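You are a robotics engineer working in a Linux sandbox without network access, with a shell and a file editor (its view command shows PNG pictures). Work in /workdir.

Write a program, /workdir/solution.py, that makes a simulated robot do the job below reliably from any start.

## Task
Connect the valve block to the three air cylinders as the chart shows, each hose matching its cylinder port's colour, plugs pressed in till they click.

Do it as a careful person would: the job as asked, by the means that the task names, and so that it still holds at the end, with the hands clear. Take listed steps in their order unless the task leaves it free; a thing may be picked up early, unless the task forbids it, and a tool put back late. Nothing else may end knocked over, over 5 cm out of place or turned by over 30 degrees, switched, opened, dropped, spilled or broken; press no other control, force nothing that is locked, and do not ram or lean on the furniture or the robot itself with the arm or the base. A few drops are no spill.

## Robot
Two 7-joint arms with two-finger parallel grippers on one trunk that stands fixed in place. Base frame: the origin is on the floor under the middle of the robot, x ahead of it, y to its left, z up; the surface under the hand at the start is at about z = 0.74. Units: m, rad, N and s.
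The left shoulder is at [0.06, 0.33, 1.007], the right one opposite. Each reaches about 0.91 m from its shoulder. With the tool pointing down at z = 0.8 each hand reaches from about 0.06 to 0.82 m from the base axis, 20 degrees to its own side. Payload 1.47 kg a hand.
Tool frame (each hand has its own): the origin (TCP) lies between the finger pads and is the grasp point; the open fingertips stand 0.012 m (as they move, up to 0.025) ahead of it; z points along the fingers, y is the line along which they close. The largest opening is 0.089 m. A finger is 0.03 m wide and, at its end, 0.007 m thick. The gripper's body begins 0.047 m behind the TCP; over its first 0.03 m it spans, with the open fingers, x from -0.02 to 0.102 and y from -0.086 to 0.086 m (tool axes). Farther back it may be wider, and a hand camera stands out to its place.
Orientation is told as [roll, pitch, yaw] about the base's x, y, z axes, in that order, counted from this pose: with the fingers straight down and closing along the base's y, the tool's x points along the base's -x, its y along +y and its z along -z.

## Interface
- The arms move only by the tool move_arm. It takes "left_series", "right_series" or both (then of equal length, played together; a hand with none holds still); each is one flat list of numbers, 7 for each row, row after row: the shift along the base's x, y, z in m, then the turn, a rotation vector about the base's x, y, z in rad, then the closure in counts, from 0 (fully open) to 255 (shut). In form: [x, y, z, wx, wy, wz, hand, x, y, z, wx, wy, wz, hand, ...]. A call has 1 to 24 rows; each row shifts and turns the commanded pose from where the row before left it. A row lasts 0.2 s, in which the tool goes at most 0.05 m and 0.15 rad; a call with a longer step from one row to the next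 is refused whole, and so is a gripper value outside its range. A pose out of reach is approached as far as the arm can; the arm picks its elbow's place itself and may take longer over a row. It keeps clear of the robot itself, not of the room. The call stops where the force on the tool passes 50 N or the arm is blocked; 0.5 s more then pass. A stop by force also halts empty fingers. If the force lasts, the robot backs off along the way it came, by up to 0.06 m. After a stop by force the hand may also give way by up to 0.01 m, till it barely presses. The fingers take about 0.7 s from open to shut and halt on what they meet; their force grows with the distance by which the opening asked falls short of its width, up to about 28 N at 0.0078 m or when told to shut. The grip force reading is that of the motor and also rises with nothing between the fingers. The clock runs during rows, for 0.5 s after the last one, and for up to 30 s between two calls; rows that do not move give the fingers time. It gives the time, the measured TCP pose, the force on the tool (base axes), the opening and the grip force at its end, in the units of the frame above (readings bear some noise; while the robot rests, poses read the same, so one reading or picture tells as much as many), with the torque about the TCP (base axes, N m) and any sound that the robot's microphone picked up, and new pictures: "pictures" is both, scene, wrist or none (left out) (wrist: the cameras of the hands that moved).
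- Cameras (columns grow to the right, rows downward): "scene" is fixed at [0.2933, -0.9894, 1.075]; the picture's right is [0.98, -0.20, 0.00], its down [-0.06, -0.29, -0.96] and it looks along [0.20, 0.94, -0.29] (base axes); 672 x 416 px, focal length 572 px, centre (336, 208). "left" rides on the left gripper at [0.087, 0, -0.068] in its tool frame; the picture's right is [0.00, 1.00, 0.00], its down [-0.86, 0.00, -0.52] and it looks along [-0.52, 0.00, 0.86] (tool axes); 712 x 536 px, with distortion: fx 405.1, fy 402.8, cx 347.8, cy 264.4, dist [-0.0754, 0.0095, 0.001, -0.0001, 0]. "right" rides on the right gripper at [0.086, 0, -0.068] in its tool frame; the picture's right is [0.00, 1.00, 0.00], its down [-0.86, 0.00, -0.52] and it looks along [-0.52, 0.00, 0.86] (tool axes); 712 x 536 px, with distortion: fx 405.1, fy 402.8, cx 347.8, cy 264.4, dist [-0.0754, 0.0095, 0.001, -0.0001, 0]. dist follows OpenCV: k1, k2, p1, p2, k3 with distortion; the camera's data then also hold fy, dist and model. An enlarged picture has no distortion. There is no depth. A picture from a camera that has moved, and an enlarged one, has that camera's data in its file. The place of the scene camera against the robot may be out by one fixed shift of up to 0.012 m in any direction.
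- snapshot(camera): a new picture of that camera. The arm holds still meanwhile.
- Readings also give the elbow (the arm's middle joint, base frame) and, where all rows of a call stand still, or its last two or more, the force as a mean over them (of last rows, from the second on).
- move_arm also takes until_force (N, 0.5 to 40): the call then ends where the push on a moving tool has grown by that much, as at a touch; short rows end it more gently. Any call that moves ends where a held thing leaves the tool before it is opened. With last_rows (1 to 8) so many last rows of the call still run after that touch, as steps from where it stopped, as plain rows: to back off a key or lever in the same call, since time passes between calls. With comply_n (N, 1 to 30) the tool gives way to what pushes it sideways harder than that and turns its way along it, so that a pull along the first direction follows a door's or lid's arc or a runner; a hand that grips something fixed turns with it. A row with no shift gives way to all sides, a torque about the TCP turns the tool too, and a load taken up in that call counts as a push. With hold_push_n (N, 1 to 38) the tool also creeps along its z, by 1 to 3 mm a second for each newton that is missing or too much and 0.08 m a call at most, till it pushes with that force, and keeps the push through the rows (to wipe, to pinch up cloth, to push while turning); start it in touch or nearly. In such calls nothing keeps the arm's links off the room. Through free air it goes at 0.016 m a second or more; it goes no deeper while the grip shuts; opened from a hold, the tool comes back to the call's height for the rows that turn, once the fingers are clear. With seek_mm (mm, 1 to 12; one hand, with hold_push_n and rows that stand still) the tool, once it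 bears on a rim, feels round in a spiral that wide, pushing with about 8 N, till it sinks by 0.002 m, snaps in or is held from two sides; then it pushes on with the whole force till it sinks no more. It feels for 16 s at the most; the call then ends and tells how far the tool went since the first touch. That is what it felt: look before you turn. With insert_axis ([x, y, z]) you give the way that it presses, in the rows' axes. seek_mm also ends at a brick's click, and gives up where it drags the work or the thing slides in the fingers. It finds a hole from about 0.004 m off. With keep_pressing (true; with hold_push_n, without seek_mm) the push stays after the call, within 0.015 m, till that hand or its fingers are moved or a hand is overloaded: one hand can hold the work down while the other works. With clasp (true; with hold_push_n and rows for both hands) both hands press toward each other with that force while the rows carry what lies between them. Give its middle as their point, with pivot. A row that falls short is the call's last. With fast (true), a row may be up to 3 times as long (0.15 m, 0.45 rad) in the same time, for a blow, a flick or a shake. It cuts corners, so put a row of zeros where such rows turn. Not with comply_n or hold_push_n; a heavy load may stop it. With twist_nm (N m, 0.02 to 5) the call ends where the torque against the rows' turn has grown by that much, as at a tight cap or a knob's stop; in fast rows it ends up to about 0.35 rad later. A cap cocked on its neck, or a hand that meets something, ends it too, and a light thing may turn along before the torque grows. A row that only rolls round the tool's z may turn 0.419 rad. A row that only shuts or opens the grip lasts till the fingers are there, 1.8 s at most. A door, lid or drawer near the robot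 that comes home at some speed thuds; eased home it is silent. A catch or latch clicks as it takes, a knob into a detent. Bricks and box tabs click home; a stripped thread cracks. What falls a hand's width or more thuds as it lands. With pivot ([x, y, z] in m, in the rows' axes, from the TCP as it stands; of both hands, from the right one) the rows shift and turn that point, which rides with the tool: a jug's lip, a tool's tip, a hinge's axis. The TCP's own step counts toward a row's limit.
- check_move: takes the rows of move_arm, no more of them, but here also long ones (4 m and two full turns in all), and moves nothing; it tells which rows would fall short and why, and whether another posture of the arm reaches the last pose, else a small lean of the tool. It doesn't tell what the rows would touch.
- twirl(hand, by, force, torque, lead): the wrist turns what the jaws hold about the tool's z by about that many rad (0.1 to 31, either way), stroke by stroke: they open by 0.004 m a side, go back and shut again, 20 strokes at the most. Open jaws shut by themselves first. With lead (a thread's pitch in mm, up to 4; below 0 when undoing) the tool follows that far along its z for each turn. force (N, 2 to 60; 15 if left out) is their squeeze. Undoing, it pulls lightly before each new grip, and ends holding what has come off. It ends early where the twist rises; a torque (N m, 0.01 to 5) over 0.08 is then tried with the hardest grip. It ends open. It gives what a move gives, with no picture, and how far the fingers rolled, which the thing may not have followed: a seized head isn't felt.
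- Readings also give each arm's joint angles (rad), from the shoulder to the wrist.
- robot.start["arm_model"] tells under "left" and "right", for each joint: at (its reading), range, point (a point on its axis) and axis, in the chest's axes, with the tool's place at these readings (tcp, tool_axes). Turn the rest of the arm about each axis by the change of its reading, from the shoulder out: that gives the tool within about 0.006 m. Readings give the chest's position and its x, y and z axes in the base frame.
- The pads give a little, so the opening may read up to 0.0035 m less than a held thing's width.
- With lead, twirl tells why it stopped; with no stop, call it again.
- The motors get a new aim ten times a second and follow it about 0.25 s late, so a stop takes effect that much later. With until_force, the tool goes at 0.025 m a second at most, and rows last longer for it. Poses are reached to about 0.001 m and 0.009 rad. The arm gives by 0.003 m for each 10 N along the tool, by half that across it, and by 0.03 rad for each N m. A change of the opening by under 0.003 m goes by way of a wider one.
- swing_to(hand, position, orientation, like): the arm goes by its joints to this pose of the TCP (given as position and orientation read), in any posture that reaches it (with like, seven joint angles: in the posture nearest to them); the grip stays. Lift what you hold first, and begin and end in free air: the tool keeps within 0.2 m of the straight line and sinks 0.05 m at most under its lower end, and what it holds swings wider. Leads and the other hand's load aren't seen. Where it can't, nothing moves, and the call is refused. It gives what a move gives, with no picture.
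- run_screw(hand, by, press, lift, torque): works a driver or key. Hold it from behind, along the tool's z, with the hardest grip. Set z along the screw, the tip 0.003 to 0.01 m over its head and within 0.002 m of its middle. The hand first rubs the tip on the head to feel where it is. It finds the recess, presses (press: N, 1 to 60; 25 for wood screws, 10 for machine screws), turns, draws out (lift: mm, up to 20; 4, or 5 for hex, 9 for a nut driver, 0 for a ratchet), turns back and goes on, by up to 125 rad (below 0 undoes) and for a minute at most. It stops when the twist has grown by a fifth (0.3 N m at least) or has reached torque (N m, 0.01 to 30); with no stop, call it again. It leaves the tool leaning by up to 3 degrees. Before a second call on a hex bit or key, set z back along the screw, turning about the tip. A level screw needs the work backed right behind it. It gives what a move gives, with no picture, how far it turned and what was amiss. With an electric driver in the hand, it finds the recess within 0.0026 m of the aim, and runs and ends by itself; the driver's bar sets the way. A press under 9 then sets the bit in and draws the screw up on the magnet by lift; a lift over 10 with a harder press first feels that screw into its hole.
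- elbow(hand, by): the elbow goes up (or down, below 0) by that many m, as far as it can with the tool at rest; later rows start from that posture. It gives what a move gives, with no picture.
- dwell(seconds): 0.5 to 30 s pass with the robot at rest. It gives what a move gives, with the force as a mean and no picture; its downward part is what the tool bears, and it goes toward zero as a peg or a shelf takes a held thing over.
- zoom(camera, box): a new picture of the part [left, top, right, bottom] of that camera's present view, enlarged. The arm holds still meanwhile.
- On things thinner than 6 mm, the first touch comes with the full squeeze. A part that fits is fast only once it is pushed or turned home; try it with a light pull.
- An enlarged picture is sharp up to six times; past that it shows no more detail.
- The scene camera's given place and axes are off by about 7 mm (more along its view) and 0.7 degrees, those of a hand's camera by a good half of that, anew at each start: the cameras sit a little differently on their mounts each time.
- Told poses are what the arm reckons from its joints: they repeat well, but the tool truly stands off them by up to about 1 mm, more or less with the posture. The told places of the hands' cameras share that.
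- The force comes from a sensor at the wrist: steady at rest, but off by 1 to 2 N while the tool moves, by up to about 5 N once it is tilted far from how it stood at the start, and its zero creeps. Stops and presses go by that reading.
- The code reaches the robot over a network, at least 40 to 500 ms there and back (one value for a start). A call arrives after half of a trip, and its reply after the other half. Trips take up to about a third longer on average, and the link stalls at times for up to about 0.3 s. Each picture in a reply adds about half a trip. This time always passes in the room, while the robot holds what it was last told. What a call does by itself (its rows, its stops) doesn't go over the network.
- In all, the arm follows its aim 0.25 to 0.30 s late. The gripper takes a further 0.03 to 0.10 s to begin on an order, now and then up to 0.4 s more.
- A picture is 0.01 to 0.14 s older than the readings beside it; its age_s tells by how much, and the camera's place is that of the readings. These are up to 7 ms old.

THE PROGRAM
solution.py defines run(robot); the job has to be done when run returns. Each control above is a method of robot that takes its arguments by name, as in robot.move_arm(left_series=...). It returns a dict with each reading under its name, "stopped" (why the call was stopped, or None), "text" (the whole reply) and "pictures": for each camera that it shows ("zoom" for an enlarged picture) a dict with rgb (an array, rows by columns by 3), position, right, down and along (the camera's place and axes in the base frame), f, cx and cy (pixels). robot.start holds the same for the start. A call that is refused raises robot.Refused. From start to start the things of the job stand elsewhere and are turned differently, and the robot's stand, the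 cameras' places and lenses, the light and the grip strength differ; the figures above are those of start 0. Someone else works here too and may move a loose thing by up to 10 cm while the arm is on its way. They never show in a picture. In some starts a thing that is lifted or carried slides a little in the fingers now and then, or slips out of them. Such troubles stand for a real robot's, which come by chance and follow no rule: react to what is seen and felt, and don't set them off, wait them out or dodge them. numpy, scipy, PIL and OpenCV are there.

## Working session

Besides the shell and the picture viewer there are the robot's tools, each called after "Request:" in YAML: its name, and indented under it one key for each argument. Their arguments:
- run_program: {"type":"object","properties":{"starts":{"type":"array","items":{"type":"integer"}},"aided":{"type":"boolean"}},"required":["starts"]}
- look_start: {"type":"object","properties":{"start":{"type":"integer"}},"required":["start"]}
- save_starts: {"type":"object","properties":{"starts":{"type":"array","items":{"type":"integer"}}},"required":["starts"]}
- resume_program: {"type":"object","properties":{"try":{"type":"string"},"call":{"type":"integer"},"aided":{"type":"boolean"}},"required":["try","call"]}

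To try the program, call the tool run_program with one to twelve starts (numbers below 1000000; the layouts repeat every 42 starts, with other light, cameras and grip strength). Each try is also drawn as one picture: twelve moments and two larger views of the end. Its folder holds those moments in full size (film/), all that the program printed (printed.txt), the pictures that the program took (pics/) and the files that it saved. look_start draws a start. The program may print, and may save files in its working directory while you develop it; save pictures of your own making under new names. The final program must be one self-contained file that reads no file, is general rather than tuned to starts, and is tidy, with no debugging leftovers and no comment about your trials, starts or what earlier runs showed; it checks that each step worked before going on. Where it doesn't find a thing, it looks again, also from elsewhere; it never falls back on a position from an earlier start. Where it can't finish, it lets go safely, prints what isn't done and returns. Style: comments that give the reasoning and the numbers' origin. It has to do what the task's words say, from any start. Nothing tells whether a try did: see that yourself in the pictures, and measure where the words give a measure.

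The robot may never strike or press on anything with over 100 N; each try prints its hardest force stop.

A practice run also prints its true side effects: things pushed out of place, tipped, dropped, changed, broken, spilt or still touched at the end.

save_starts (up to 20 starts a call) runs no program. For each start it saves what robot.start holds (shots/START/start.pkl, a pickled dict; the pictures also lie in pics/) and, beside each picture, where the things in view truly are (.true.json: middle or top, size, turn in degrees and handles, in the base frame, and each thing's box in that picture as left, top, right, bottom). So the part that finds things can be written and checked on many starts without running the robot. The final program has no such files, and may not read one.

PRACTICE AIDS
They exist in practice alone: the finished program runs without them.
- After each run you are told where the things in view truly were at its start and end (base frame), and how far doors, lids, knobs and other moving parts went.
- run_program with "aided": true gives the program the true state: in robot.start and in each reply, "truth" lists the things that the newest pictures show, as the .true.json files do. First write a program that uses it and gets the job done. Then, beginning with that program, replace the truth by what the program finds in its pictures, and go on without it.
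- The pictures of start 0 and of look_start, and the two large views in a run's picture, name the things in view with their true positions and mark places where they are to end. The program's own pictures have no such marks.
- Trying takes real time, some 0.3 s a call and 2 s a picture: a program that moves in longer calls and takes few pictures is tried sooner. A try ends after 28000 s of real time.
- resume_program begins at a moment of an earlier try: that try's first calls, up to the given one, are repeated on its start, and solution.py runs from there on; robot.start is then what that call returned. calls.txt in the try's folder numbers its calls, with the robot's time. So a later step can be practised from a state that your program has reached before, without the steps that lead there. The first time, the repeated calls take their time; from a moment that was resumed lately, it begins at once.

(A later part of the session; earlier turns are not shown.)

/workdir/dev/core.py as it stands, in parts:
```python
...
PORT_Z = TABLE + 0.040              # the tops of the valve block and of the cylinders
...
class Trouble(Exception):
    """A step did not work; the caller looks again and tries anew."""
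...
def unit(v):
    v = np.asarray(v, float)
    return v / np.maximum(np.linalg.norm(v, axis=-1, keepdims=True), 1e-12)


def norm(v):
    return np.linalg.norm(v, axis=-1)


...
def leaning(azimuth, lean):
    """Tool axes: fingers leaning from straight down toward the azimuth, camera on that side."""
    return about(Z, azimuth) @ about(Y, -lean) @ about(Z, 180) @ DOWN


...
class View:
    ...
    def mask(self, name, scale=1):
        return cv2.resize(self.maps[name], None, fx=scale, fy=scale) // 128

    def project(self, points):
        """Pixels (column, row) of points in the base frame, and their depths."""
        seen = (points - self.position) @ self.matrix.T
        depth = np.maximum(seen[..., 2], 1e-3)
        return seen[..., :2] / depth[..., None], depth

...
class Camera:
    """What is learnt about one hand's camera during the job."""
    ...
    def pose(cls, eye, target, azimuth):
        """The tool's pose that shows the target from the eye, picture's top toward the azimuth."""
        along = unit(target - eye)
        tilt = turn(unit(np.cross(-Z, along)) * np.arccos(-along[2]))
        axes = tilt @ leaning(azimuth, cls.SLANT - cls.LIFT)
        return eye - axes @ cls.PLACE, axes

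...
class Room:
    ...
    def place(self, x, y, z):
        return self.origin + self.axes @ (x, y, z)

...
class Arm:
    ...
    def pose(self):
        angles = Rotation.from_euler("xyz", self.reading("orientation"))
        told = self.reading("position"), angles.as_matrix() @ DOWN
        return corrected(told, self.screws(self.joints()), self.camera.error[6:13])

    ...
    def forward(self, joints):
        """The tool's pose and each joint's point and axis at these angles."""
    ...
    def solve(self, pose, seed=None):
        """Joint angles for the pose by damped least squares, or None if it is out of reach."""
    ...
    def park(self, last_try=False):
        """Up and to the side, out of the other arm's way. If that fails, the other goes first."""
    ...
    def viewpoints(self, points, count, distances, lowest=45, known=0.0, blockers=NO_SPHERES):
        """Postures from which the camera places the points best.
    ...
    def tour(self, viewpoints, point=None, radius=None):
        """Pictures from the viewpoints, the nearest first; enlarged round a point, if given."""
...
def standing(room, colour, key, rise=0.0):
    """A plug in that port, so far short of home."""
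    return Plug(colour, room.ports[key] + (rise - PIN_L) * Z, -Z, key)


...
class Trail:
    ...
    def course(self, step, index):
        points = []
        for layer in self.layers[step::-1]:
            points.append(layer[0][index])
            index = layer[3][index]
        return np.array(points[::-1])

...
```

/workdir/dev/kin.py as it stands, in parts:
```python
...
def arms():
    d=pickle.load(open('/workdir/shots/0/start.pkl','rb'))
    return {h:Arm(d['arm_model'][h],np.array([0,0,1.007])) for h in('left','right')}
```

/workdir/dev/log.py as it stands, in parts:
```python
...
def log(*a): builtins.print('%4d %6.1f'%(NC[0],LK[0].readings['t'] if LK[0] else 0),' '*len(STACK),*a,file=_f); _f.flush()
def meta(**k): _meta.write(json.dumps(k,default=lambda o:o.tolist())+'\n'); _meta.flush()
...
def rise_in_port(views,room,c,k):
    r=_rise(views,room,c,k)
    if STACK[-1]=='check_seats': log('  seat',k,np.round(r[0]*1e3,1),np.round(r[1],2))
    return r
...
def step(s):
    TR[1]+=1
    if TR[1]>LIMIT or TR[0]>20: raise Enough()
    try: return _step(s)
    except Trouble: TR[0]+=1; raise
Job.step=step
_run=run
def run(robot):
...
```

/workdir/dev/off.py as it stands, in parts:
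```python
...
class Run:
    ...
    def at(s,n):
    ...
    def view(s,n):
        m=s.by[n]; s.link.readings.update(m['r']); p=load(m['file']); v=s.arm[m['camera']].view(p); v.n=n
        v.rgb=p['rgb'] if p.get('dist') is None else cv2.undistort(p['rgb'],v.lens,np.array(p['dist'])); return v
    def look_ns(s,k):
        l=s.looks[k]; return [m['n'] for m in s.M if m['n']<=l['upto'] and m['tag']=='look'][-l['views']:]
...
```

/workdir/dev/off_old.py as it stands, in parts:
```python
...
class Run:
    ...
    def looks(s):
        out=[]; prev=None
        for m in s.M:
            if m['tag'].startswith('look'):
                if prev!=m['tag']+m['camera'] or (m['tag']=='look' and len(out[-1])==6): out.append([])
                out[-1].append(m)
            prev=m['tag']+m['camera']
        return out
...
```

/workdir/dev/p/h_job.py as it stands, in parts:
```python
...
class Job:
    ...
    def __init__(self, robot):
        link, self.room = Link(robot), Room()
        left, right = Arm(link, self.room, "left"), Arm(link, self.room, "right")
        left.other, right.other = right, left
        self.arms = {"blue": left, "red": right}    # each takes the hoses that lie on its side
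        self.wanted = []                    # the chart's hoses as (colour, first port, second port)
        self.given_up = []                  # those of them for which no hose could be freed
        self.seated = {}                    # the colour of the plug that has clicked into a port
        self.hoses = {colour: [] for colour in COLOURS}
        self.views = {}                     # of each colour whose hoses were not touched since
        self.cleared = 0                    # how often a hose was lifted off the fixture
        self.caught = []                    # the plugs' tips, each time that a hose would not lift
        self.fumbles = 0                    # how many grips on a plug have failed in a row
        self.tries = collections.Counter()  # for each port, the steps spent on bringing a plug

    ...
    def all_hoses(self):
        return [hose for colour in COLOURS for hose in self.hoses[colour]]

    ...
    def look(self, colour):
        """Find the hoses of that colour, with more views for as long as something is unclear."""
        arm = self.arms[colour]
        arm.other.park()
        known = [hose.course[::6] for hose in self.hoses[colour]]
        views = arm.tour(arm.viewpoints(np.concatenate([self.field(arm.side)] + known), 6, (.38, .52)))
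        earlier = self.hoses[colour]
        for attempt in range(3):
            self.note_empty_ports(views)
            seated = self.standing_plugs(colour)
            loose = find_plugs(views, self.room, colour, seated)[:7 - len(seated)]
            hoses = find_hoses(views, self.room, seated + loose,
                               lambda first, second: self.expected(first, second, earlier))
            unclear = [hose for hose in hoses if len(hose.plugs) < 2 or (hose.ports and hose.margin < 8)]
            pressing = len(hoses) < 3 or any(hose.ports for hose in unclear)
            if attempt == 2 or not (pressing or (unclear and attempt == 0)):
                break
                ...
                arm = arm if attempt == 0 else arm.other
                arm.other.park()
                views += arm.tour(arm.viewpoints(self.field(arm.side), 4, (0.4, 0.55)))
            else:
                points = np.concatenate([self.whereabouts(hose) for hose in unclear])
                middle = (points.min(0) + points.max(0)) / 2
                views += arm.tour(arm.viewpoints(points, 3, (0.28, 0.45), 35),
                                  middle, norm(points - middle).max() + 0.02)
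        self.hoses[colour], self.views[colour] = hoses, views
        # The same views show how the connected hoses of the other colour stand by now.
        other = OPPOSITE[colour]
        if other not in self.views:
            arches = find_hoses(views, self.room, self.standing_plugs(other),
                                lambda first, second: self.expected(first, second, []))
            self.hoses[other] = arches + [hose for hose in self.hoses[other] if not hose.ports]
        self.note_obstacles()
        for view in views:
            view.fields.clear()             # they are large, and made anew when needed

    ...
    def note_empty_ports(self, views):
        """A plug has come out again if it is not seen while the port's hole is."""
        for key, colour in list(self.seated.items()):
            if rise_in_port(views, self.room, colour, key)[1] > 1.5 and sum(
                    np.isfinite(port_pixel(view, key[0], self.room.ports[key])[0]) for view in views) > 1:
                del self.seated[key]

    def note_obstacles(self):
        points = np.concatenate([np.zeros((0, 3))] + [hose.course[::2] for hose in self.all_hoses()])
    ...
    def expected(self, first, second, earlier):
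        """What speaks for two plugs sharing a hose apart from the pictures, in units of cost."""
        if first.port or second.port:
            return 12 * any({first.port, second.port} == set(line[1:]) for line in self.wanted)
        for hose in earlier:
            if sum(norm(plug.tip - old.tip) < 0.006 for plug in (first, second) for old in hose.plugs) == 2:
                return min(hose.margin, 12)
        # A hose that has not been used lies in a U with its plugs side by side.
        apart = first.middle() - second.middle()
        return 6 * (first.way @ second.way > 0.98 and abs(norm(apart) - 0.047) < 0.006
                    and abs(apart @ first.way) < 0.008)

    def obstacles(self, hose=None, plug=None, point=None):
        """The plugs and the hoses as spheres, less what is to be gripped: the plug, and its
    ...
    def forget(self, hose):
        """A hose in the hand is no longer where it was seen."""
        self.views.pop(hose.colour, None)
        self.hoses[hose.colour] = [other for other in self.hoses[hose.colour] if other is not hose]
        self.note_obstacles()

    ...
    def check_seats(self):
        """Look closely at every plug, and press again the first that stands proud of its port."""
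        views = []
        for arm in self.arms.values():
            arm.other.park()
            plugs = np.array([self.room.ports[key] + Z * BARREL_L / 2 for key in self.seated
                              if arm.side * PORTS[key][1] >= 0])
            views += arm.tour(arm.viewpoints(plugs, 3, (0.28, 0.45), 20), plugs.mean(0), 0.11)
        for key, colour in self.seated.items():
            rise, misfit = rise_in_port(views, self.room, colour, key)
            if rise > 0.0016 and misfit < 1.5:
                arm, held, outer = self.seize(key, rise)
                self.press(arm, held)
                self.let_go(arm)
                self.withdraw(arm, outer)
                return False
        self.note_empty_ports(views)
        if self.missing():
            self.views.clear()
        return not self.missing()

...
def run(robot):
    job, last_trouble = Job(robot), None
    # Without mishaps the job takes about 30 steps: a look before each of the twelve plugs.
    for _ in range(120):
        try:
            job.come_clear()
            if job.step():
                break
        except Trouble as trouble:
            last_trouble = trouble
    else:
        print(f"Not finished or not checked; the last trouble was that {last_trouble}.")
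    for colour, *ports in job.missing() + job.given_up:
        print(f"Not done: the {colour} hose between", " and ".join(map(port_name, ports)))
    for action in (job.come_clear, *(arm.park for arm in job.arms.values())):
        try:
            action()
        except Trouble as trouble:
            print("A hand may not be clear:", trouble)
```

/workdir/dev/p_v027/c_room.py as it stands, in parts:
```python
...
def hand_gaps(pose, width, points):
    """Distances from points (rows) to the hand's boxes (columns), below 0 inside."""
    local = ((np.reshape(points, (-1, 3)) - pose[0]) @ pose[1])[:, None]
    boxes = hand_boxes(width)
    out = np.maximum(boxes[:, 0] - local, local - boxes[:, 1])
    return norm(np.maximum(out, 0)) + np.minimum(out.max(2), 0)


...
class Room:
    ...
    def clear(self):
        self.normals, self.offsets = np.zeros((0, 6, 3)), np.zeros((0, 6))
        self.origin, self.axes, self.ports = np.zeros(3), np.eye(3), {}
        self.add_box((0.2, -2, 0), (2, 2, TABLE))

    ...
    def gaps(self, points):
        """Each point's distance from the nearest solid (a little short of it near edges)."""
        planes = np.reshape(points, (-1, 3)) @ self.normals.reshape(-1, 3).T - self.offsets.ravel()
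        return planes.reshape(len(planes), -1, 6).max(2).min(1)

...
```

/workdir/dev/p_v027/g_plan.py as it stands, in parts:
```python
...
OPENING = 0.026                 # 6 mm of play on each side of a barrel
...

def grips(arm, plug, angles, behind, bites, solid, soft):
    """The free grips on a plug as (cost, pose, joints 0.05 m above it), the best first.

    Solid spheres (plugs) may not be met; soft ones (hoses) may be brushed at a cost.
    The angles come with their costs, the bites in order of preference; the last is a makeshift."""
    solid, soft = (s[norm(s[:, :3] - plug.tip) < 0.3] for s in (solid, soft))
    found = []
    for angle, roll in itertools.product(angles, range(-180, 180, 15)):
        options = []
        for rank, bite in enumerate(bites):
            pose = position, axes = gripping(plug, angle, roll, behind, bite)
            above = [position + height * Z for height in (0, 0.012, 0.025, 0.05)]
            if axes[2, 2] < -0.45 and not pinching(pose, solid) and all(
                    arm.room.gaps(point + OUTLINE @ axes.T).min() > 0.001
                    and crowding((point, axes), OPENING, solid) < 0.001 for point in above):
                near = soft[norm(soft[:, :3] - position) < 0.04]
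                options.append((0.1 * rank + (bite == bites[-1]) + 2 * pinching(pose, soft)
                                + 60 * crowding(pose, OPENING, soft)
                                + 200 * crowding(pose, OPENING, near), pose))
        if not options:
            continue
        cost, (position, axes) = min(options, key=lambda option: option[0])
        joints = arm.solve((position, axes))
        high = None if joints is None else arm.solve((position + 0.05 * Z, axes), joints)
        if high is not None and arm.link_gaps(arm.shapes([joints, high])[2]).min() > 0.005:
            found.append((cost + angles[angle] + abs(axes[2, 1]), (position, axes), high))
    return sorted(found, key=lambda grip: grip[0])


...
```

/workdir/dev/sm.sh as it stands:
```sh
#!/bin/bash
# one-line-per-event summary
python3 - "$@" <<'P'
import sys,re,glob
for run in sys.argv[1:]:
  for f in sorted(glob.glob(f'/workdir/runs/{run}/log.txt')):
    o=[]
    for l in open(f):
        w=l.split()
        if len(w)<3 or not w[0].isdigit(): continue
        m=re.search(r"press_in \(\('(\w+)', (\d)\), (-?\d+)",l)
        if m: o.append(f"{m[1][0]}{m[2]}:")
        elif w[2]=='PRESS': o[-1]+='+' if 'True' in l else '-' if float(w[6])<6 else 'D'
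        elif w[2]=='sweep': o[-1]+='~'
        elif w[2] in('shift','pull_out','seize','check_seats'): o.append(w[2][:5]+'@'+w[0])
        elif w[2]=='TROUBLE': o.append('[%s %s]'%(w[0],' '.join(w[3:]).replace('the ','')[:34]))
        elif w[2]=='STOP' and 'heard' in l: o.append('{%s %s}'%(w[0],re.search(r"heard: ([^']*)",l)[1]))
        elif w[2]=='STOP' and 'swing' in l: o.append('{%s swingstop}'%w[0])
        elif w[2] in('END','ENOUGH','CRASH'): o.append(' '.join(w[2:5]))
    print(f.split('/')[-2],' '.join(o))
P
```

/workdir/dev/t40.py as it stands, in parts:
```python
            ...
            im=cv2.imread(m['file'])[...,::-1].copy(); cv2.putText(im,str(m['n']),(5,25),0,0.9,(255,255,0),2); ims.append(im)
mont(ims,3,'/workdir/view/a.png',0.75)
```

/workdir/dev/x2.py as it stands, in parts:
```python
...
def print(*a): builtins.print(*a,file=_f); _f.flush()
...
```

```bash
cd /workdir/dev; cat > t41.py <<'E'
import json,glob,sys
for f in sorted(glob.glob('/workdir/runs/034_*/meta.jsonl')):
    o=[]
    for l in open(f):
        m=json.loads(l)
        if 'look' in m:
            s=[]
            for h in m['hoses']:
                if h['plugs'][0][0]!=m['look']: continue
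                P=[p[3] for p in h['plugs'] if p[3]]
                if len(P)==2: s.append('%s:%.0f'%(''.join(sorted(p[0][0]+str(p[1]) for p in P)),h['margin']))
            if s: o.append(' '.join(s))
    print(f.split('/')[-2],' | '.join(o))
E
python3 t41.py; for r in /workdir/runs/034_*; do echo $(basename $r) $(grep " seat (" $r/log.txt | awk '{print $(NF-1)"/"$NF}' | head -24); done; grep -h "PRESS" /workdir/runs/034_start43/log.txt | head -5 | cut -c1-220
```

```text
034_start43 r0v1:52 | r0v1:51 | r0v1:52 | r0v1:51 | r0v1:51 | r0v1:51 | r0v1:51 | r0v1:51 | b2v2:22 | b2v2:22 | r0v1:51 r1v5:51 | r0v1:51 r1v5:51 | r0v1:52 r1v5:50 | b2v2:22 b1v0:51 | b2v2:22 b1v0:51 | b2v2:22 b1v0:91 | r0v1:50 r1v5:50 r2v4:51 | b2v2:22 b1v0:53 b0v3:28
034_start44 r0v1:51 | r0v1:52 | r0v1:51 | b2v2:22 | b2v2:22 | b2v2:22 | r0v1:50 r1v5:69 | r0v1:51 r1v5:69 | r0v1:51 r1v5:64 | r0v1:41 r1v5:56 | r0v1:41 r1v5:62 | b2v2:22 b1v0:52 | b2v2:22 b1v0:52 | b2v2:12 b1v0:43 | r0v1:52 r1v5:54 r2v4:50 | b2v2:22 b1v0:57 b0v3:30
034_start46 r0v1:51 | r0v1:50 | r0v1:50 | r0v1:50 | b2v2:36 | b2v2:43 | b2v2:22 | b2v2:46 | b2v2:22 | r0v1:49 r1v5:52 | r0v1:48 r1v5:22 | r0v1:64 r1v5:22 | r0v1:50 r1v5:22 | r0v1:48 r1v5:51 | b2v2:47 b1v0:22 | b2v2:22 b1v0:22 | r0v1:50 r1v5:52 r2v4:51 | b2v2:51 b1v0:22 b0v3:53
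034_start54 r0v1:51 | r0v1:51 | r0v1:51 | r0v1:51 | b2v2:22 | b2v2:22 | r0v1:22 r1v5:51 | r0v1:22 r1v5:51 | b2v2:47 b1v0:22 | b2v2:50 b1v0:50 | b2v2:51 b1v0:22 | b2v2:22 b1v0:14 | r0v1:28 r1v5:48 r2v4:51 | b2v2:49 b1v0:22 b0v3:51
034_start56 r0v1:51 | r0v1:51 | b2v2:71 | b2v2:27 | b2v2:22 | r0v1:51 r1v5:22 | r0v1:50 r1v5:22 | b2v2:62 b1v0:46 | b2v2:22 b1v0:22 | r0v1:58 r1v5:22 r2v4:63 | b2v2:22 b1v0:37 b0v3:62
034_start58 r0v1:51 | r0v1:51 | b2v2:22 | b2v2:22 | r0v1:51 r1v5:51 | r0v1:53 r1v5:52 | b2v2:22 b1v0:59 | b2v2:22 b1v0:87 | b2v2:22 b1v0:46 | r0v1:50 r1v5:50 r2v4:59 | b2v2:22 b1v0:53 b0v3:51
034_start59 r0v1:54 | r0v1:50 | b2v2:42 | b2v2:52 | b2v2:22 | r0v1:50 r1v5:50 | r0v1:51 r1v5:47 | b2v2:22 b1v0:51 | b2v2:22 b1v0:51 | r0v1:51 r1v5:50 r2v4:52 | b2v2:44 b1v0:50 b0v3:82 | b2v2:21 b1v0:22 b0v3:21 | r0v1:51 r1v5:51 r2v4:50 | r0v1:65 r1v5:22 r2v4:51
034_start60 
034_start61 r0v1:51 | r0v1:50 | b2v2:22 | b2v2:22 | r0v1:12 r1v5:41 | r0v1:22 r1v5:51 | b2v2:22 b1v0:22 | b2v2:22 b1v0:22 | r0v1:22 r1v5:22 r2v4:33 | b2v2:12 v0v3:10 b0b1:17 | b2v2:12 v0v3:10 b0b1:11 | b2v2:9 b1v0:9 b0v3:9
034_start66 r0v1:49 | r0v1:51 | b2v2:22 | b2v2:12 | r0v1:51 r1v5:50 | r0v1:51 r1v5:51 | b2v2:22 b1v0:50 | b2v2:22 b1v0:49 | b2v2:22 b1v0:35 | b2v2:12 b1v0:39 | b2v2:12 b1v0:39 | b2v2:12 b1v0:33 | b2v2:22 b1v0:50 | b2v2:22 b1v0:30 | b2v2:22 b1v0:49 | b2v2:12 b1v0:36 | b2v2:21 b1v0:23 | b2v2:12 b1v0:38 | b2v2:12 b1v0:39 | b2v2:22 b1v0:49 | b2v2:22 b1v0:32 | b2v2:22 b1v0:49
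034_start43 -0.5/0.95 -1.0/1.37 1.0/0.94 0.5/1.34 0.0/1.24 -1.0/1.22 -0.5/1.06 -1.0/1.12 -1.0/1.17 0.0/1.23 -1.0/1.26 0.0/1.02 -0.5/0.95 -1.0/1.37 1.0/0.94 0.5/1.34 0.0/1.24 -1.0/1.22 -0.5/1.06 -1.0/1.12 -1.0/1.17 0.0/1.23 -1.0/1.26 0.0/1.02
034_start44 0.0/0.94 -1.0/1.23 -0.5/0.95 -1.0/1.18 0.0/1.08 -1.0/1.16 0.0/0.97 0.5/1.12 1.0/1.13 -1.0/1.08 -0.5/1.25 0.0/0.9 0.0/0.94 -1.0/1.23 -0.5/0.95 -1.0/1.18 0.0/1.08 -1.0/1.16 0.0/0.97 0.5/1.12 1.0/1.13 -1.0/1.08 -0.5/1.25 0.0/0.9
034_start46 0.0/0.99 0.0/1.25 -0.5/0.99 -1.0/1.25 -0.5/1.13 -0.5/1.35 -0.5/1.16 1.5/1.34 -0.5/1.15 0.5/1.33 -1.0/1.27 0.0/0.95 0.0/0.99 0.0/1.25 -0.5/0.99 -1.0/1.25 -0.5/1.13 -0.5/1.35 -0.5/1.16 1.5/1.34 -0.5/1.15 0.5/1.33 -1.0/1.27 0.0/0.95
034_start54 0.0/1.26 -0.5/1.24 0.5/1.21 -1.0/1.25 0.0/1.32 -0.5/1.33 0.5/1.0 0.0/1.27 0.5/1.32 0.0/1.22 -1.0/1.11 -0.5/1.21 0.0/1.26 -0.5/1.24 0.5/1.21 -1.0/1.25 0.0/1.32 -0.5/1.33 0.5/1.0 0.0/1.27 0.5/1.32 0.0/1.22 -1.0/1.11 -0.5/1.21
034_start56 1.0/1.24 -0.5/1.1 0.0/0.83 -0.5/1.27 -0.5/1.03 -1.0/1.21 -1.0/1.08 -1.0/1.54 -1.0/1.23 -0.5/1.03 -1.0/1.3 -1.0/1.0 1.0/1.24 -0.5/1.1 0.0/0.83 -0.5/1.27 -0.5/1.03 -1.0/1.21 -1.0/1.08 -1.0/1.54 -1.0/1.23 -0.5/1.03 -1.0/1.3 -1.0/1.0
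034_start58 -0.5/0.95 -1.0/1.46 0.0/1.1 -1.0/1.12 -1.0/1.01 -1.0/1.19 -0.5/1.03 -0.5/1.23 -1.0/1.02 -0.5/1.01 -0.5/1.3 -0.5/1.01 -0.5/0.95 -1.0/1.46 0.0/1.1 -1.0/1.12 -1.0/1.01 -1.0/1.19 -0.5/1.03 -0.5/1.23 -1.0/1.02 -0.5/1.01 -0.5/1.3 -0.5/1.01
034_start59 -0.5/1.23 1.0/1.26 0.0/1.22 -0.5/1.24 -0.5/1.13 0.0/1.29 -1.0/1.44 3.5/1.33 1.0/1.14 2.0/1.4 0.5/1.21 -1.0/1.34 0.5/1.2 0.0/1.28 0.5/1.21 2.0/1.24 1.5/1.23 0.0/1.37 1.0/1.09 -1.0/1.26 1.0/1.17 -1.0/1.24 0.5/1.1 -1.0/1.25
034_start60
034_start61 0.0/1.05 -1.0/1.47 0.0/1.06 -1.0/1.3 0.5/1.0 -0.5/1.3 -0.5/1.13 1.0/1.31 1.0/1.37 0.5/1.13 0.0/1.38 0.0/0.97 0.0/1.05 -1.0/1.47 0.0/1.06 -1.0/1.3 0.5/1.0 -0.5/1.3 -0.5/1.13 1.0/1.31 1.0/1.37 0.5/1.13 0.0/1.38 0.0/0.97
034_start66
  96  201.6        PRESS right True depth 14.4 off along -0.7 across 0.8 Fend [2.5 2.7 3. ] | 4/-0 6/2 7/4 10/4 11/7 12/10 13/12 17/10S 17/3
 149  322.6        PRESS right True depth 13.5 off along 1.1 across 1.2 Fend [2.  1.5 5.6] | 3/1 4/3 7/4 10/4 10/7 11/8 12/11 12/12 16/10S 16/6
 189  420.3        PRESS left True depth 13.7 off along -0.8 across 0.2 Fend [ 3.4 -1.4 -0.3] | 5/0 7/1 9/4 11/4 13/8 14/10 17/9S 17/-0
 241  543.3        PRESS left True depth 13.0 off along -0.2 across 0.5 Fend [ 3.3 -1.6  2.1] | 4/0 5/3 5/5 10/4 11/6 12/8 13/11 16/10S 16/2
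 293  678.4        PRESS right True depth 12.9 off along -0.2 across 0.4 Fend [1.3 1.6 1.4] | 4/-0 4/4 8/4 11/4 11/6 13/10 16/8S 16/1
```

```bash
cd /workdir/dev; cat t28.py; cat mont.py; cat > t42.py <<'E'
from off import *
R=Run(sys.argv[1]); col=sys.argv[2]; ks=[k for k,l in enumerate(R.looks) if l['look']==col]; k=ks[int(sys.argv[3])]
ns=R.look_ns(k); j=R.at(R.looks[k]['upto']); ims=[]
for n in ns[:6]:
    v=R.view(n); im=v.rgb.copy()
    for h in j.hoses[col]:
        if len(h.ports)==2:
            for p in v.project(h.course)[0]: cv2.circle(im,tuple(int(x) for x in p),1,(0,255,0),-1)
            c=v.project(R.room.place(0.05,0,0.86))[0]
    m=np.repeat((v.mask(col)*255)[...,None],3,2)
    x0=int(np.clip(c[0]-160,0,im.shape[1]-320)); y0=int(np.clip(c[1]-140,0,im.shape[0]-280))
    ims+= [im[y0:y0+280,x0:x0+320],m[y0:y0+280,x0:x0+320]]
rows=[np.hstack(ims[i:i+4]) for i in range(0,len(ims),4)]
cv2.imwrite('/workdir/view/a.png',np.vstack(rows)[...,::-1])
E
python3 t42.py 034_start43 blue -3
```

```text
"replay every look with the present finder"
from off import *
for run in sys.argv[1:]:
    R=Run(run); print(run,np.round(R.room.origin,4),*[np.round(a.camera.error[13]*1e3,1) for a in R.arm.values()]); dz=[]
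    for k,l in enumerate(R.looks[:14]):
        ns=R.look_ns(k)[:6]; job=R.at(l['upto']); col=l['look']; V=[R.view(n) for n in ns]; T=[t for t in R.truth(R.look_ns(k)) if t.colour==col]
        seated=job.standing_plugs(col); P=find_plugs(V,job.room,col,seated)
        H=find_hoses(V,job.room,seated+P[:7-len(seated)],lambda a,b:job.expected(a,b,[]))
        miss=[np.round(job.room.local(t.at(.021)),2).tolist() for t in T if min([norm(p.at(.021)-t.at(.021)) for p in P+seated]+[9])>0.006]
        for p in P:
            f=fit_plug(V,p,lambda t,w:0); t=min(T,key=lambda t:norm(f.at(.021)-t.at(.021)),default=None)
            if t is not None and norm(f.at(.021)-t.at(.021))<0.005: dz.append(f.at(.021)-t.at(.021))
        print('  ',l['upto'],col,len(seated),len(P),'|',' '.join('%s%d:%.0f'%('S'*len(h.ports),len(h.plugs),h.margin) for h in H),'| pinless',[np.round(job.room.local(p.middle()),2).tolist() for p in P if sum(pin_seen(v,p)[0] for v in V)<2],'missed',miss,flush=True)
    print('  err',np.round(np.mean(dz,0)*1e3,1),np.round(np.std(dz,0)*1e3,1))
import sys, pickle, numpy as np, cv2
def mont(ims, cols, path, scale=1):
    h=max(i.shape[0] for i in ims); w=max(i.shape[1] for i in ims)
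    rows=(len(ims)+cols-1)//cols
    out=np.zeros((rows*h,cols*w,3),np.uint8)
    for k,i in enumerate(ims):
        out[k//cols*h:k//cols*h+i.shape[0],k%cols*w:k%cols*w+i.shape[1]]=i
    if scale!=1: out=cv2.resize(out,None,fx=scale,fy=scale,interpolation=cv2.INTER_AREA)
    cv2.imwrite(path,out[...,::-1])
if __name__=='__main__':
    ims=[]
    for s in sys.argv[2:]:
        d=pickle.load(open(f'shots/{s}/start.pkl','rb'))
        for c in ['scene','right','left']: ims.append(d['pictures'][c]['rgb'])
    mont(ims,3,sys.argv[1],0.85)
```

View /workdir/view/a.png

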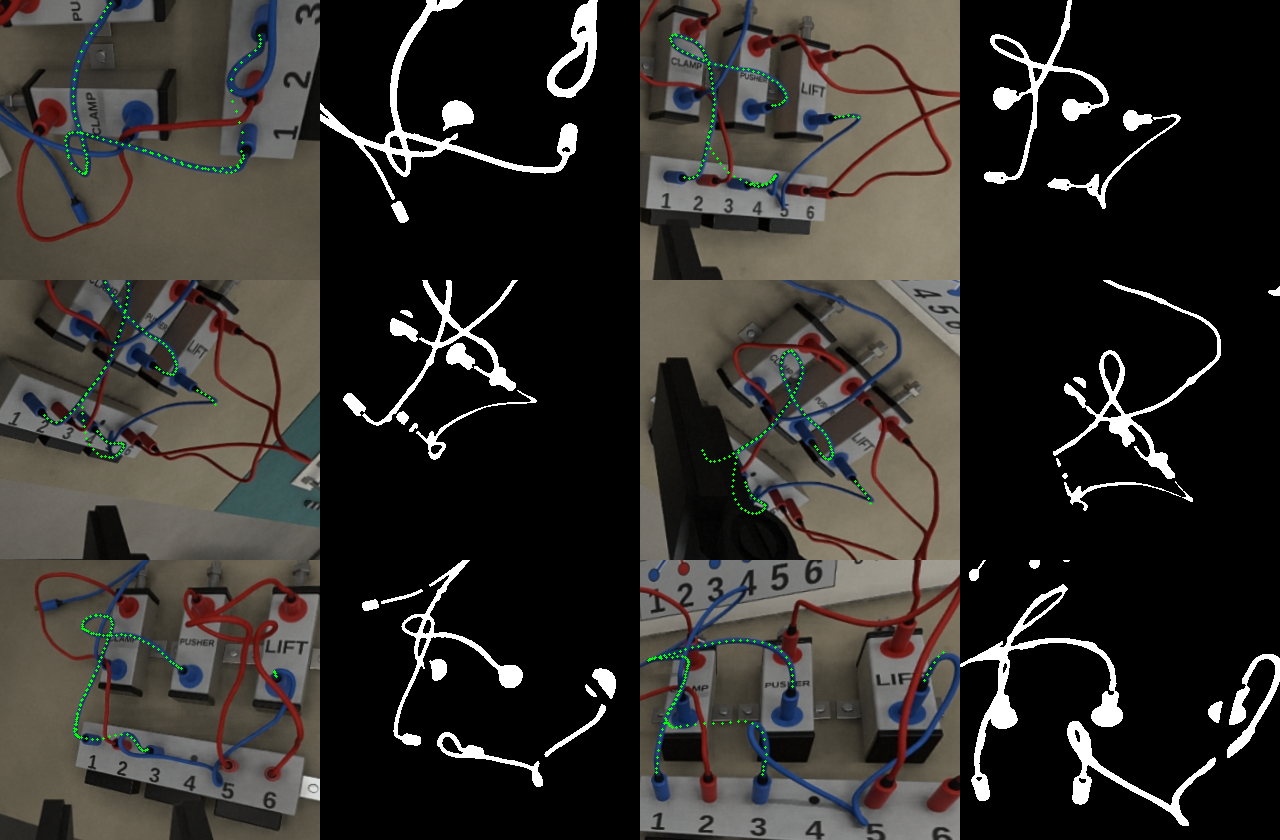

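```bash
cd /workdir/dev; cp -r p p_v034; python3 - <<'E'
import re
def sub(f,a,b):
    s=open(f).read(); assert s.count(a)==1,(f,a,s.count(a)); open(f,'w').write(s.replace(a,b))
J='p/h_job.py'
sub('p/c_room.py',"planes.reshape(len(planes), -1, 6)","planes.reshape(-1, len(self.normals), 6)")
sub(J,"""        self.given_up = []                  # those of them for which no hose could be freed
""","""        self.joined = []                    # those of them that were seen to be in, as one hose
        self.given_up = []                  # those for which no hose could be freed
""")
sub(J,"""        earlier = self.hoses[colour]
        for attempt in range(3):
""","""        if len(views) < 3:
            raise Trouble(f"the {arm.name} camera could not be brought round the table")
        earlier = self.hoses[colour]
        for attempt in range(3):
""")
sub(J,"""        self.hoses[colour], self.views[colour] = hoses, views
""","""        self.hoses[colour], self.views[colour] = hoses, views
        self.joined += [line for line in self.wanted for hose in hoses
                        if set(line[1:]) == set(hose.ports) and hose.margin > 20]
""")
sub(J,"""                del self.seated[key]

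    def note_obstacles""","""                self.note_empty(key)

    def note_empty(self, key):
        del self.seated[key]
        self.joined = [line for line in self.joined if key not in line]

    def note_obstacles""")
sub(J,"""        del self.seated[key]
        self.forget(hose)
""","""        self.note_empty(key)
        self.forget(hose)
""")
sub(J,"""            return 12 * any({first.port, second.port} == set(line[1:]) for line in self.wanted)
""","""            return sum(60 if line in self.joined else 12 for line in self.wanted
                       if set(line[1:]) == {first.port, second.port})
""")
sub(J,"""        \"\"\"A hose in the hand is no longer where it was seen.\"\"\"
        self.views.pop(hose.colour, None)
""","""        \"\"\"A hose in the hand is no longer where it was seen, and may drag others along.\"\"\"
        self.views.clear()
""")
sub(J,"""            rise, misfit = rise_in_port(views, self.room, colour, key)
            if rise > 0.0016 and misfit < 1.5:
                arm,""","""            rise, misfit = rise_in_port(views, self.room, colour, key)
            if rise > 0.0016:               # as much can be an error of reading, so look nearer
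                arm, middle = self.arms[colour], standing(self.room, colour, key).middle()
                arm.other.park()
                near = arm.tour(arm.viewpoints(middle[None], 3, (0.22, 0.4), 15, 0.0, blockers), middle, 0.035)
                rise, misfit = rise_in_port(near or views, self.room, colour, key)
            if rise > 0.002 and misfit < 1.5:
                arm,""")
sub(J,"""        for key, colour in self.seated.items():
            rise, misfit""","""        for key, colour in self.seated.items():
            blockers = np.concatenate(self.obstacles())
            blockers = blockers[norm((blockers[:, :3] - self.room.ports[key])[:, :2]) > 0.01]
            rise, misfit""")
sub(J,"""        except Trouble as trouble:
            last_trouble = trouble
""","""        except Trouble as trouble:
            last_trouble = trouble
        except (ArithmeticError, LookupError, ValueError, cv2.error) as error:
            last_trouble = f"the pictures made no sense ({error})"
            job.views.clear()
""")
# hooks
G='p/g_plan.py'
sub(G,"""def grips(arm, plug,""","""def creeping(pose, points):
    \"\"\"Whether any of the points lies over the hand, so that it would be hooked on the way up.\"\"\"
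    lowered = points[:, None] - np.outer(np.arange(0.02, 0.16, 0.015), Z)
    return hand_gaps(pose, OPENING, lowered).min(initial=9) < 0


def grips(arm, plug,""")
sub(G,"""            found.append((cost + angles[angle] + abs(axes[2, 1]), (position, axes), high))
""","""            cost += angles[angle] + abs(axes[2, 1]) + 1.5 * creeping((position, axes), arm.room.hoses)
            found.append((cost, (position, axes), high))
""")
L='log.py'
sub(L,"    except Trouble: TR[0]+=1; raise\n","    except Trouble: TR[0]+=1; raise\n    except Exception: TR[0]+=5; log('CRASH',traceback.format_exc()); raise\n")
sub(L,"TR[0]>20","TR[0]>35")
E
./mk.sh 100; cat > t43.py <<'E'
from off import *
for f in sorted(glob.glob('/workdir/runs/034_*')):
    R=Run(f.split('/')[-1]); o=[]
    for m in R.M:
        if m['tag'] in('take_plug','shift'):
            j=R.at(m['n']); a=R.arm[m['camera']]; p,ax=a.pose(); p=p-0.05*Z
            own=[h for h in j.all_hoses() if len(h.ports)==1]; 
            po=np.concatenate([np.zeros((0,3))]+[h.course[::2] for h in own]); po=po[po[:,2]>PORT_Z+.015]
            pa=np.concatenate([np.zeros((0,3))]+[h.course[::2] for h in j.all_hoses() if len(h.ports)==2]); pa=pa[pa[:,2]>PORT_Z+.015]
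            c=creeping((p,ax),j.room.hoses)
            o.append('%d%s'%(m['n'],'O'*int(creeping((p,ax),po))+'A'*int(creeping((p,ax),pa))) if c else '.')
    print(f[-7:],' '.join(o))
E
python3 t43.py
```

```text
2018 core.py
start43 . . . 211A . . 364O 386O 411O 433OA . 564A 622A . . . . 869A .
start44 . . . . . . . . . . . . . . . 740A . .
start46 . . . . . . . . . . . . . . . . . . . . 1003A . .
start54 . . . . . . . . . . . . 666O . . . .
start56 . . . 211OA 241A 274A . . . 506A . . . . .
start58 . . . . . . . . . . . . . .
start59 . . . . . . . 464A . . . . . .
start60 . . .
start61 . . . . . . . . . . . . .
start66 . . . . . . . . . . 481A 511A . . . . . . . . 966A . . . . . . 1223A 1258A . . .
```

```bash
cd /workdir/dev; ./sm.sh '034_*' | cut -c1-900
```

```text
034_start43 v1:+ r0:+ v2:+ b2:+ v5:+ r1: [347 plug has slid too far in fingers] [364 plug is no longer where it was] [390 fingers did not close on barrel] shift@408 [411 hose is no longer where it was] [433 plug is no longer where it was] pull_@453 seize@453 {460 pop} v5:+ r1:+ v0:+ b1:+ r2:+ shift@725 v4:+ b0:+ v3:--DD~---~- [984 plug did not click in] v3:-~---+ check@1101 END real 3669
034_start44 v1:+ r0:+ v2:+ b2:+ shift@267 v5:+ r1:+ v0:+ b1: [484 plug has slid too far in fingers] b1:+ shift@549 r2:+ shift@631 shift@657 v4:+ shift@735 b0:+ v3:-+ check@894 END real 3301
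034_start46 v1:+ shift@121 r0:DD [203 plug did not get over its port] pull_@236 seize@236 {243 pop} [260 right hand is held back by a hose] v1:+ r0:+ v2:+ b2:D+ shift@488 v5:+ shift@590 r1:+ v0:+ [743 fingers met something on their way] [766 fingers met something on their way] shift@782 b1:+ shift@855 r2:+ shift@941 shift@969 v4:+ b0:--+ v3:+ check@1182 END real 4019
034_start54 shift@81 [85 hose is no longer where it was] v1:+ r0:+ v2:+ b2:+ v5:+ r1: [390 plug has slid too far in fingers] shift@403 r1:+ {479 thud} v0:+ b1:+ r2:+ v4:+ [721 left arm has no free way there] [765 left hand is held back by a hose] b0:+ v3:+ check@914 END real 3230
034_start56 v1:+ r0:+ v2:+ [220 left hand is held back by a hose] [254 left hand is held back by a hose] b2:-+ [321 left arm was stopped on its way] v5:+ r1:+ v0:+ b1:DD~-- [635 plug did not get over its port] b1:+ r2:+ v4:--+ b0:+ v3:----+ check@976 END real 3353
034_start58 v1:+ r0:+ v2:DD~----D~- [285 plug did not click in] v2:+ b2:----+ v5:+ r1:+ v0:+ b1:+ r2:+ v4:+ shift@749 b0:+ v3:-+ check@903 END real 3125
034_start59 v1:+ r0:----+ v2:+ {261 thud} [262 left hand is held back by a hose] b2:----+ v5:+ r1:+ v0:+ b1:----DD~-- [640 plug did not click in] b1:+ r2:+ v4:+ b0:+ v3:+ check@917 seize@940 [947 fingers did not get round plug] check@961 seize@986D check@1020 seize@1044 [1051 fingers did not get round plug] check@1064 END real 3313
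034_start60 v1:+ r0:+ [176 left arm has no free way there] {191 pop} CRASH Traceback (most
034_start61 v1:+ shift@131 r0:+ v2:+ b2:+ v5:+ r1:-+ v0:+ b1:+ r2:+ v4:+ b0:--+ v3:+ pull_@762 seize@762 [769 fingers did not get round plug] pull_@784 seize@784 [790 fingers did not get round plug] check@805 END real 2668
034_start66 v1:+ r0:--+ [171 plug is no longer where it was] shift@193 v2:+ [291 fingers met something on their way] [321 fingers met something on their way] shift@337 [343 fingers met something on their way] [376 fingers met something on their way] [406 fingers met something on their way] pull_@421 seize@421 {426 pop} v2:+ shift@477 b2:+ v5:+ r1:+ v0:+ b1:+ r2:+ v4:+ {889 thud} [890 left hand is held back by a hose] b0:+ [975 left hand is held back by a hose] [1003 left hand is held back by a hose] [1035 left hand is held back by a hose] [1064 left hand is held back by a hose] [1096 left hand is held back by a hose] pull_@1114 seize@1114 {1125 pop} {1131 thud} [1132 left hand is held back by a hose] shift@1145 [1156 hose is caught somewhere] shift@1182 [1192 hose is caught somewhere] shift@1219 [1227 hose slipped out of fingers] shift@1253 [1262 hose slipped out of fingers] shift@1287 [
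```

```bash
cd /workdir/dev; python3 - <<'E'
def sub(f,a,b):
    s=open(f).read(); assert s.count(a)==1,(f,a,s.count(a)); open(f,'w').write(s.replace(a,b))
J='p/h_job.py'
sub(J,"self.joined = []                    #","self.joined = set()                 #")
sub(J,"""        self.joined += [line for line in self.wanted for hose in hoses
                        if set(line[1:]) == set(hose.ports) and hose.margin > 20]""","""        self.joined |= {line for line in self.wanted for hose in hoses
                        if set(line[1:]) == set(hose.ports) and hose.margin > 20}""")
sub(J,"self.joined = [line for line in self.joined if key not in line]","self.joined = {line for line in self.joined if key not in line}")
E
./mk.sh 100; cat > t44.py <<'E'
from off import *
R=Run('034_start59'); j=R.at(930); 
for a in R.arm.values():
    R.link.readings[a.name+'_joint angles']=a.solve((np.array([0.31,0.33*a.side,1.1]),leaning(0,0)))
for key,colour in j.seated.items():
    blockers = np.concatenate(j.obstacles()); blockers = blockers[norm((blockers[:, :3] - j.room.ports[key])[:, :2]) > 0.01]
    arm, middle = j.arms[colour], standing(j.room, colour, key).middle()
    t=time.time(); V=arm.viewpoints(middle[None], 3, (0.22, 0.4), 15, 0.0, blockers)
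    E=[arm.forward(q)[0] for q in V]; E=[p+ax@Camera.PLACE-middle for p,ax in E]
    print(key,colour,[('%.2f'%norm(e),int(np.degrees(np.arcsin(unit(e)[2])))) for e in E],'%.1f'%(time.time()-t))
E
python3 t44.py; df -h /workdir | tail -1; du -sh /workdir/runs
```

```text
2018 core.py
('valve', 1) red [('0.22', 44), ('0.22', 43), ('0.23', 28)] 1.2
('red', 0) red [('0.29', 27), ('0.34', 66), ('0.32', 76)] 1.7
('valve', 2) blue [('0.22', 65), ('0.24', 16), ('0.23', 31)] 1.1
('blue', 2) blue [('0.27', 28), ('0.27', 31), ('0.27', 37)] 1.6
('valve', 5) red [('0.22', 72), ('0.23', 27), ('0.22', 27)] 1.1
('red', 1) red [('0.25', 27), ('0.28', 68), ('0.24', 33)] 1.8
('valve', 0) blue [('0.22', 72), ('0.22', 22), ('0.22', 22)] 1.2
('blue', 1) blue [('0.26', 26), ('0.31', 75), ('0.29', 27)] 1.7
('red', 2) red [('0.23', 39), ('0.33', 64), ('0.24', 26)] 1.8
('valve', 4) red [('0.22', 63), ('0.27', 29), ('0.23', 30)] 1.3
('blue', 0) blue [('0.23', 24), ('0.25', 27), ('0.23', 49)] 1.6
('valve', 3) blue [('0.22', 42), ('0.23', 29), ('0.24', 64)] 1.2
/dev/vda        252G  6.1G   76G   8% /
4.4G	/workdir/runs
```

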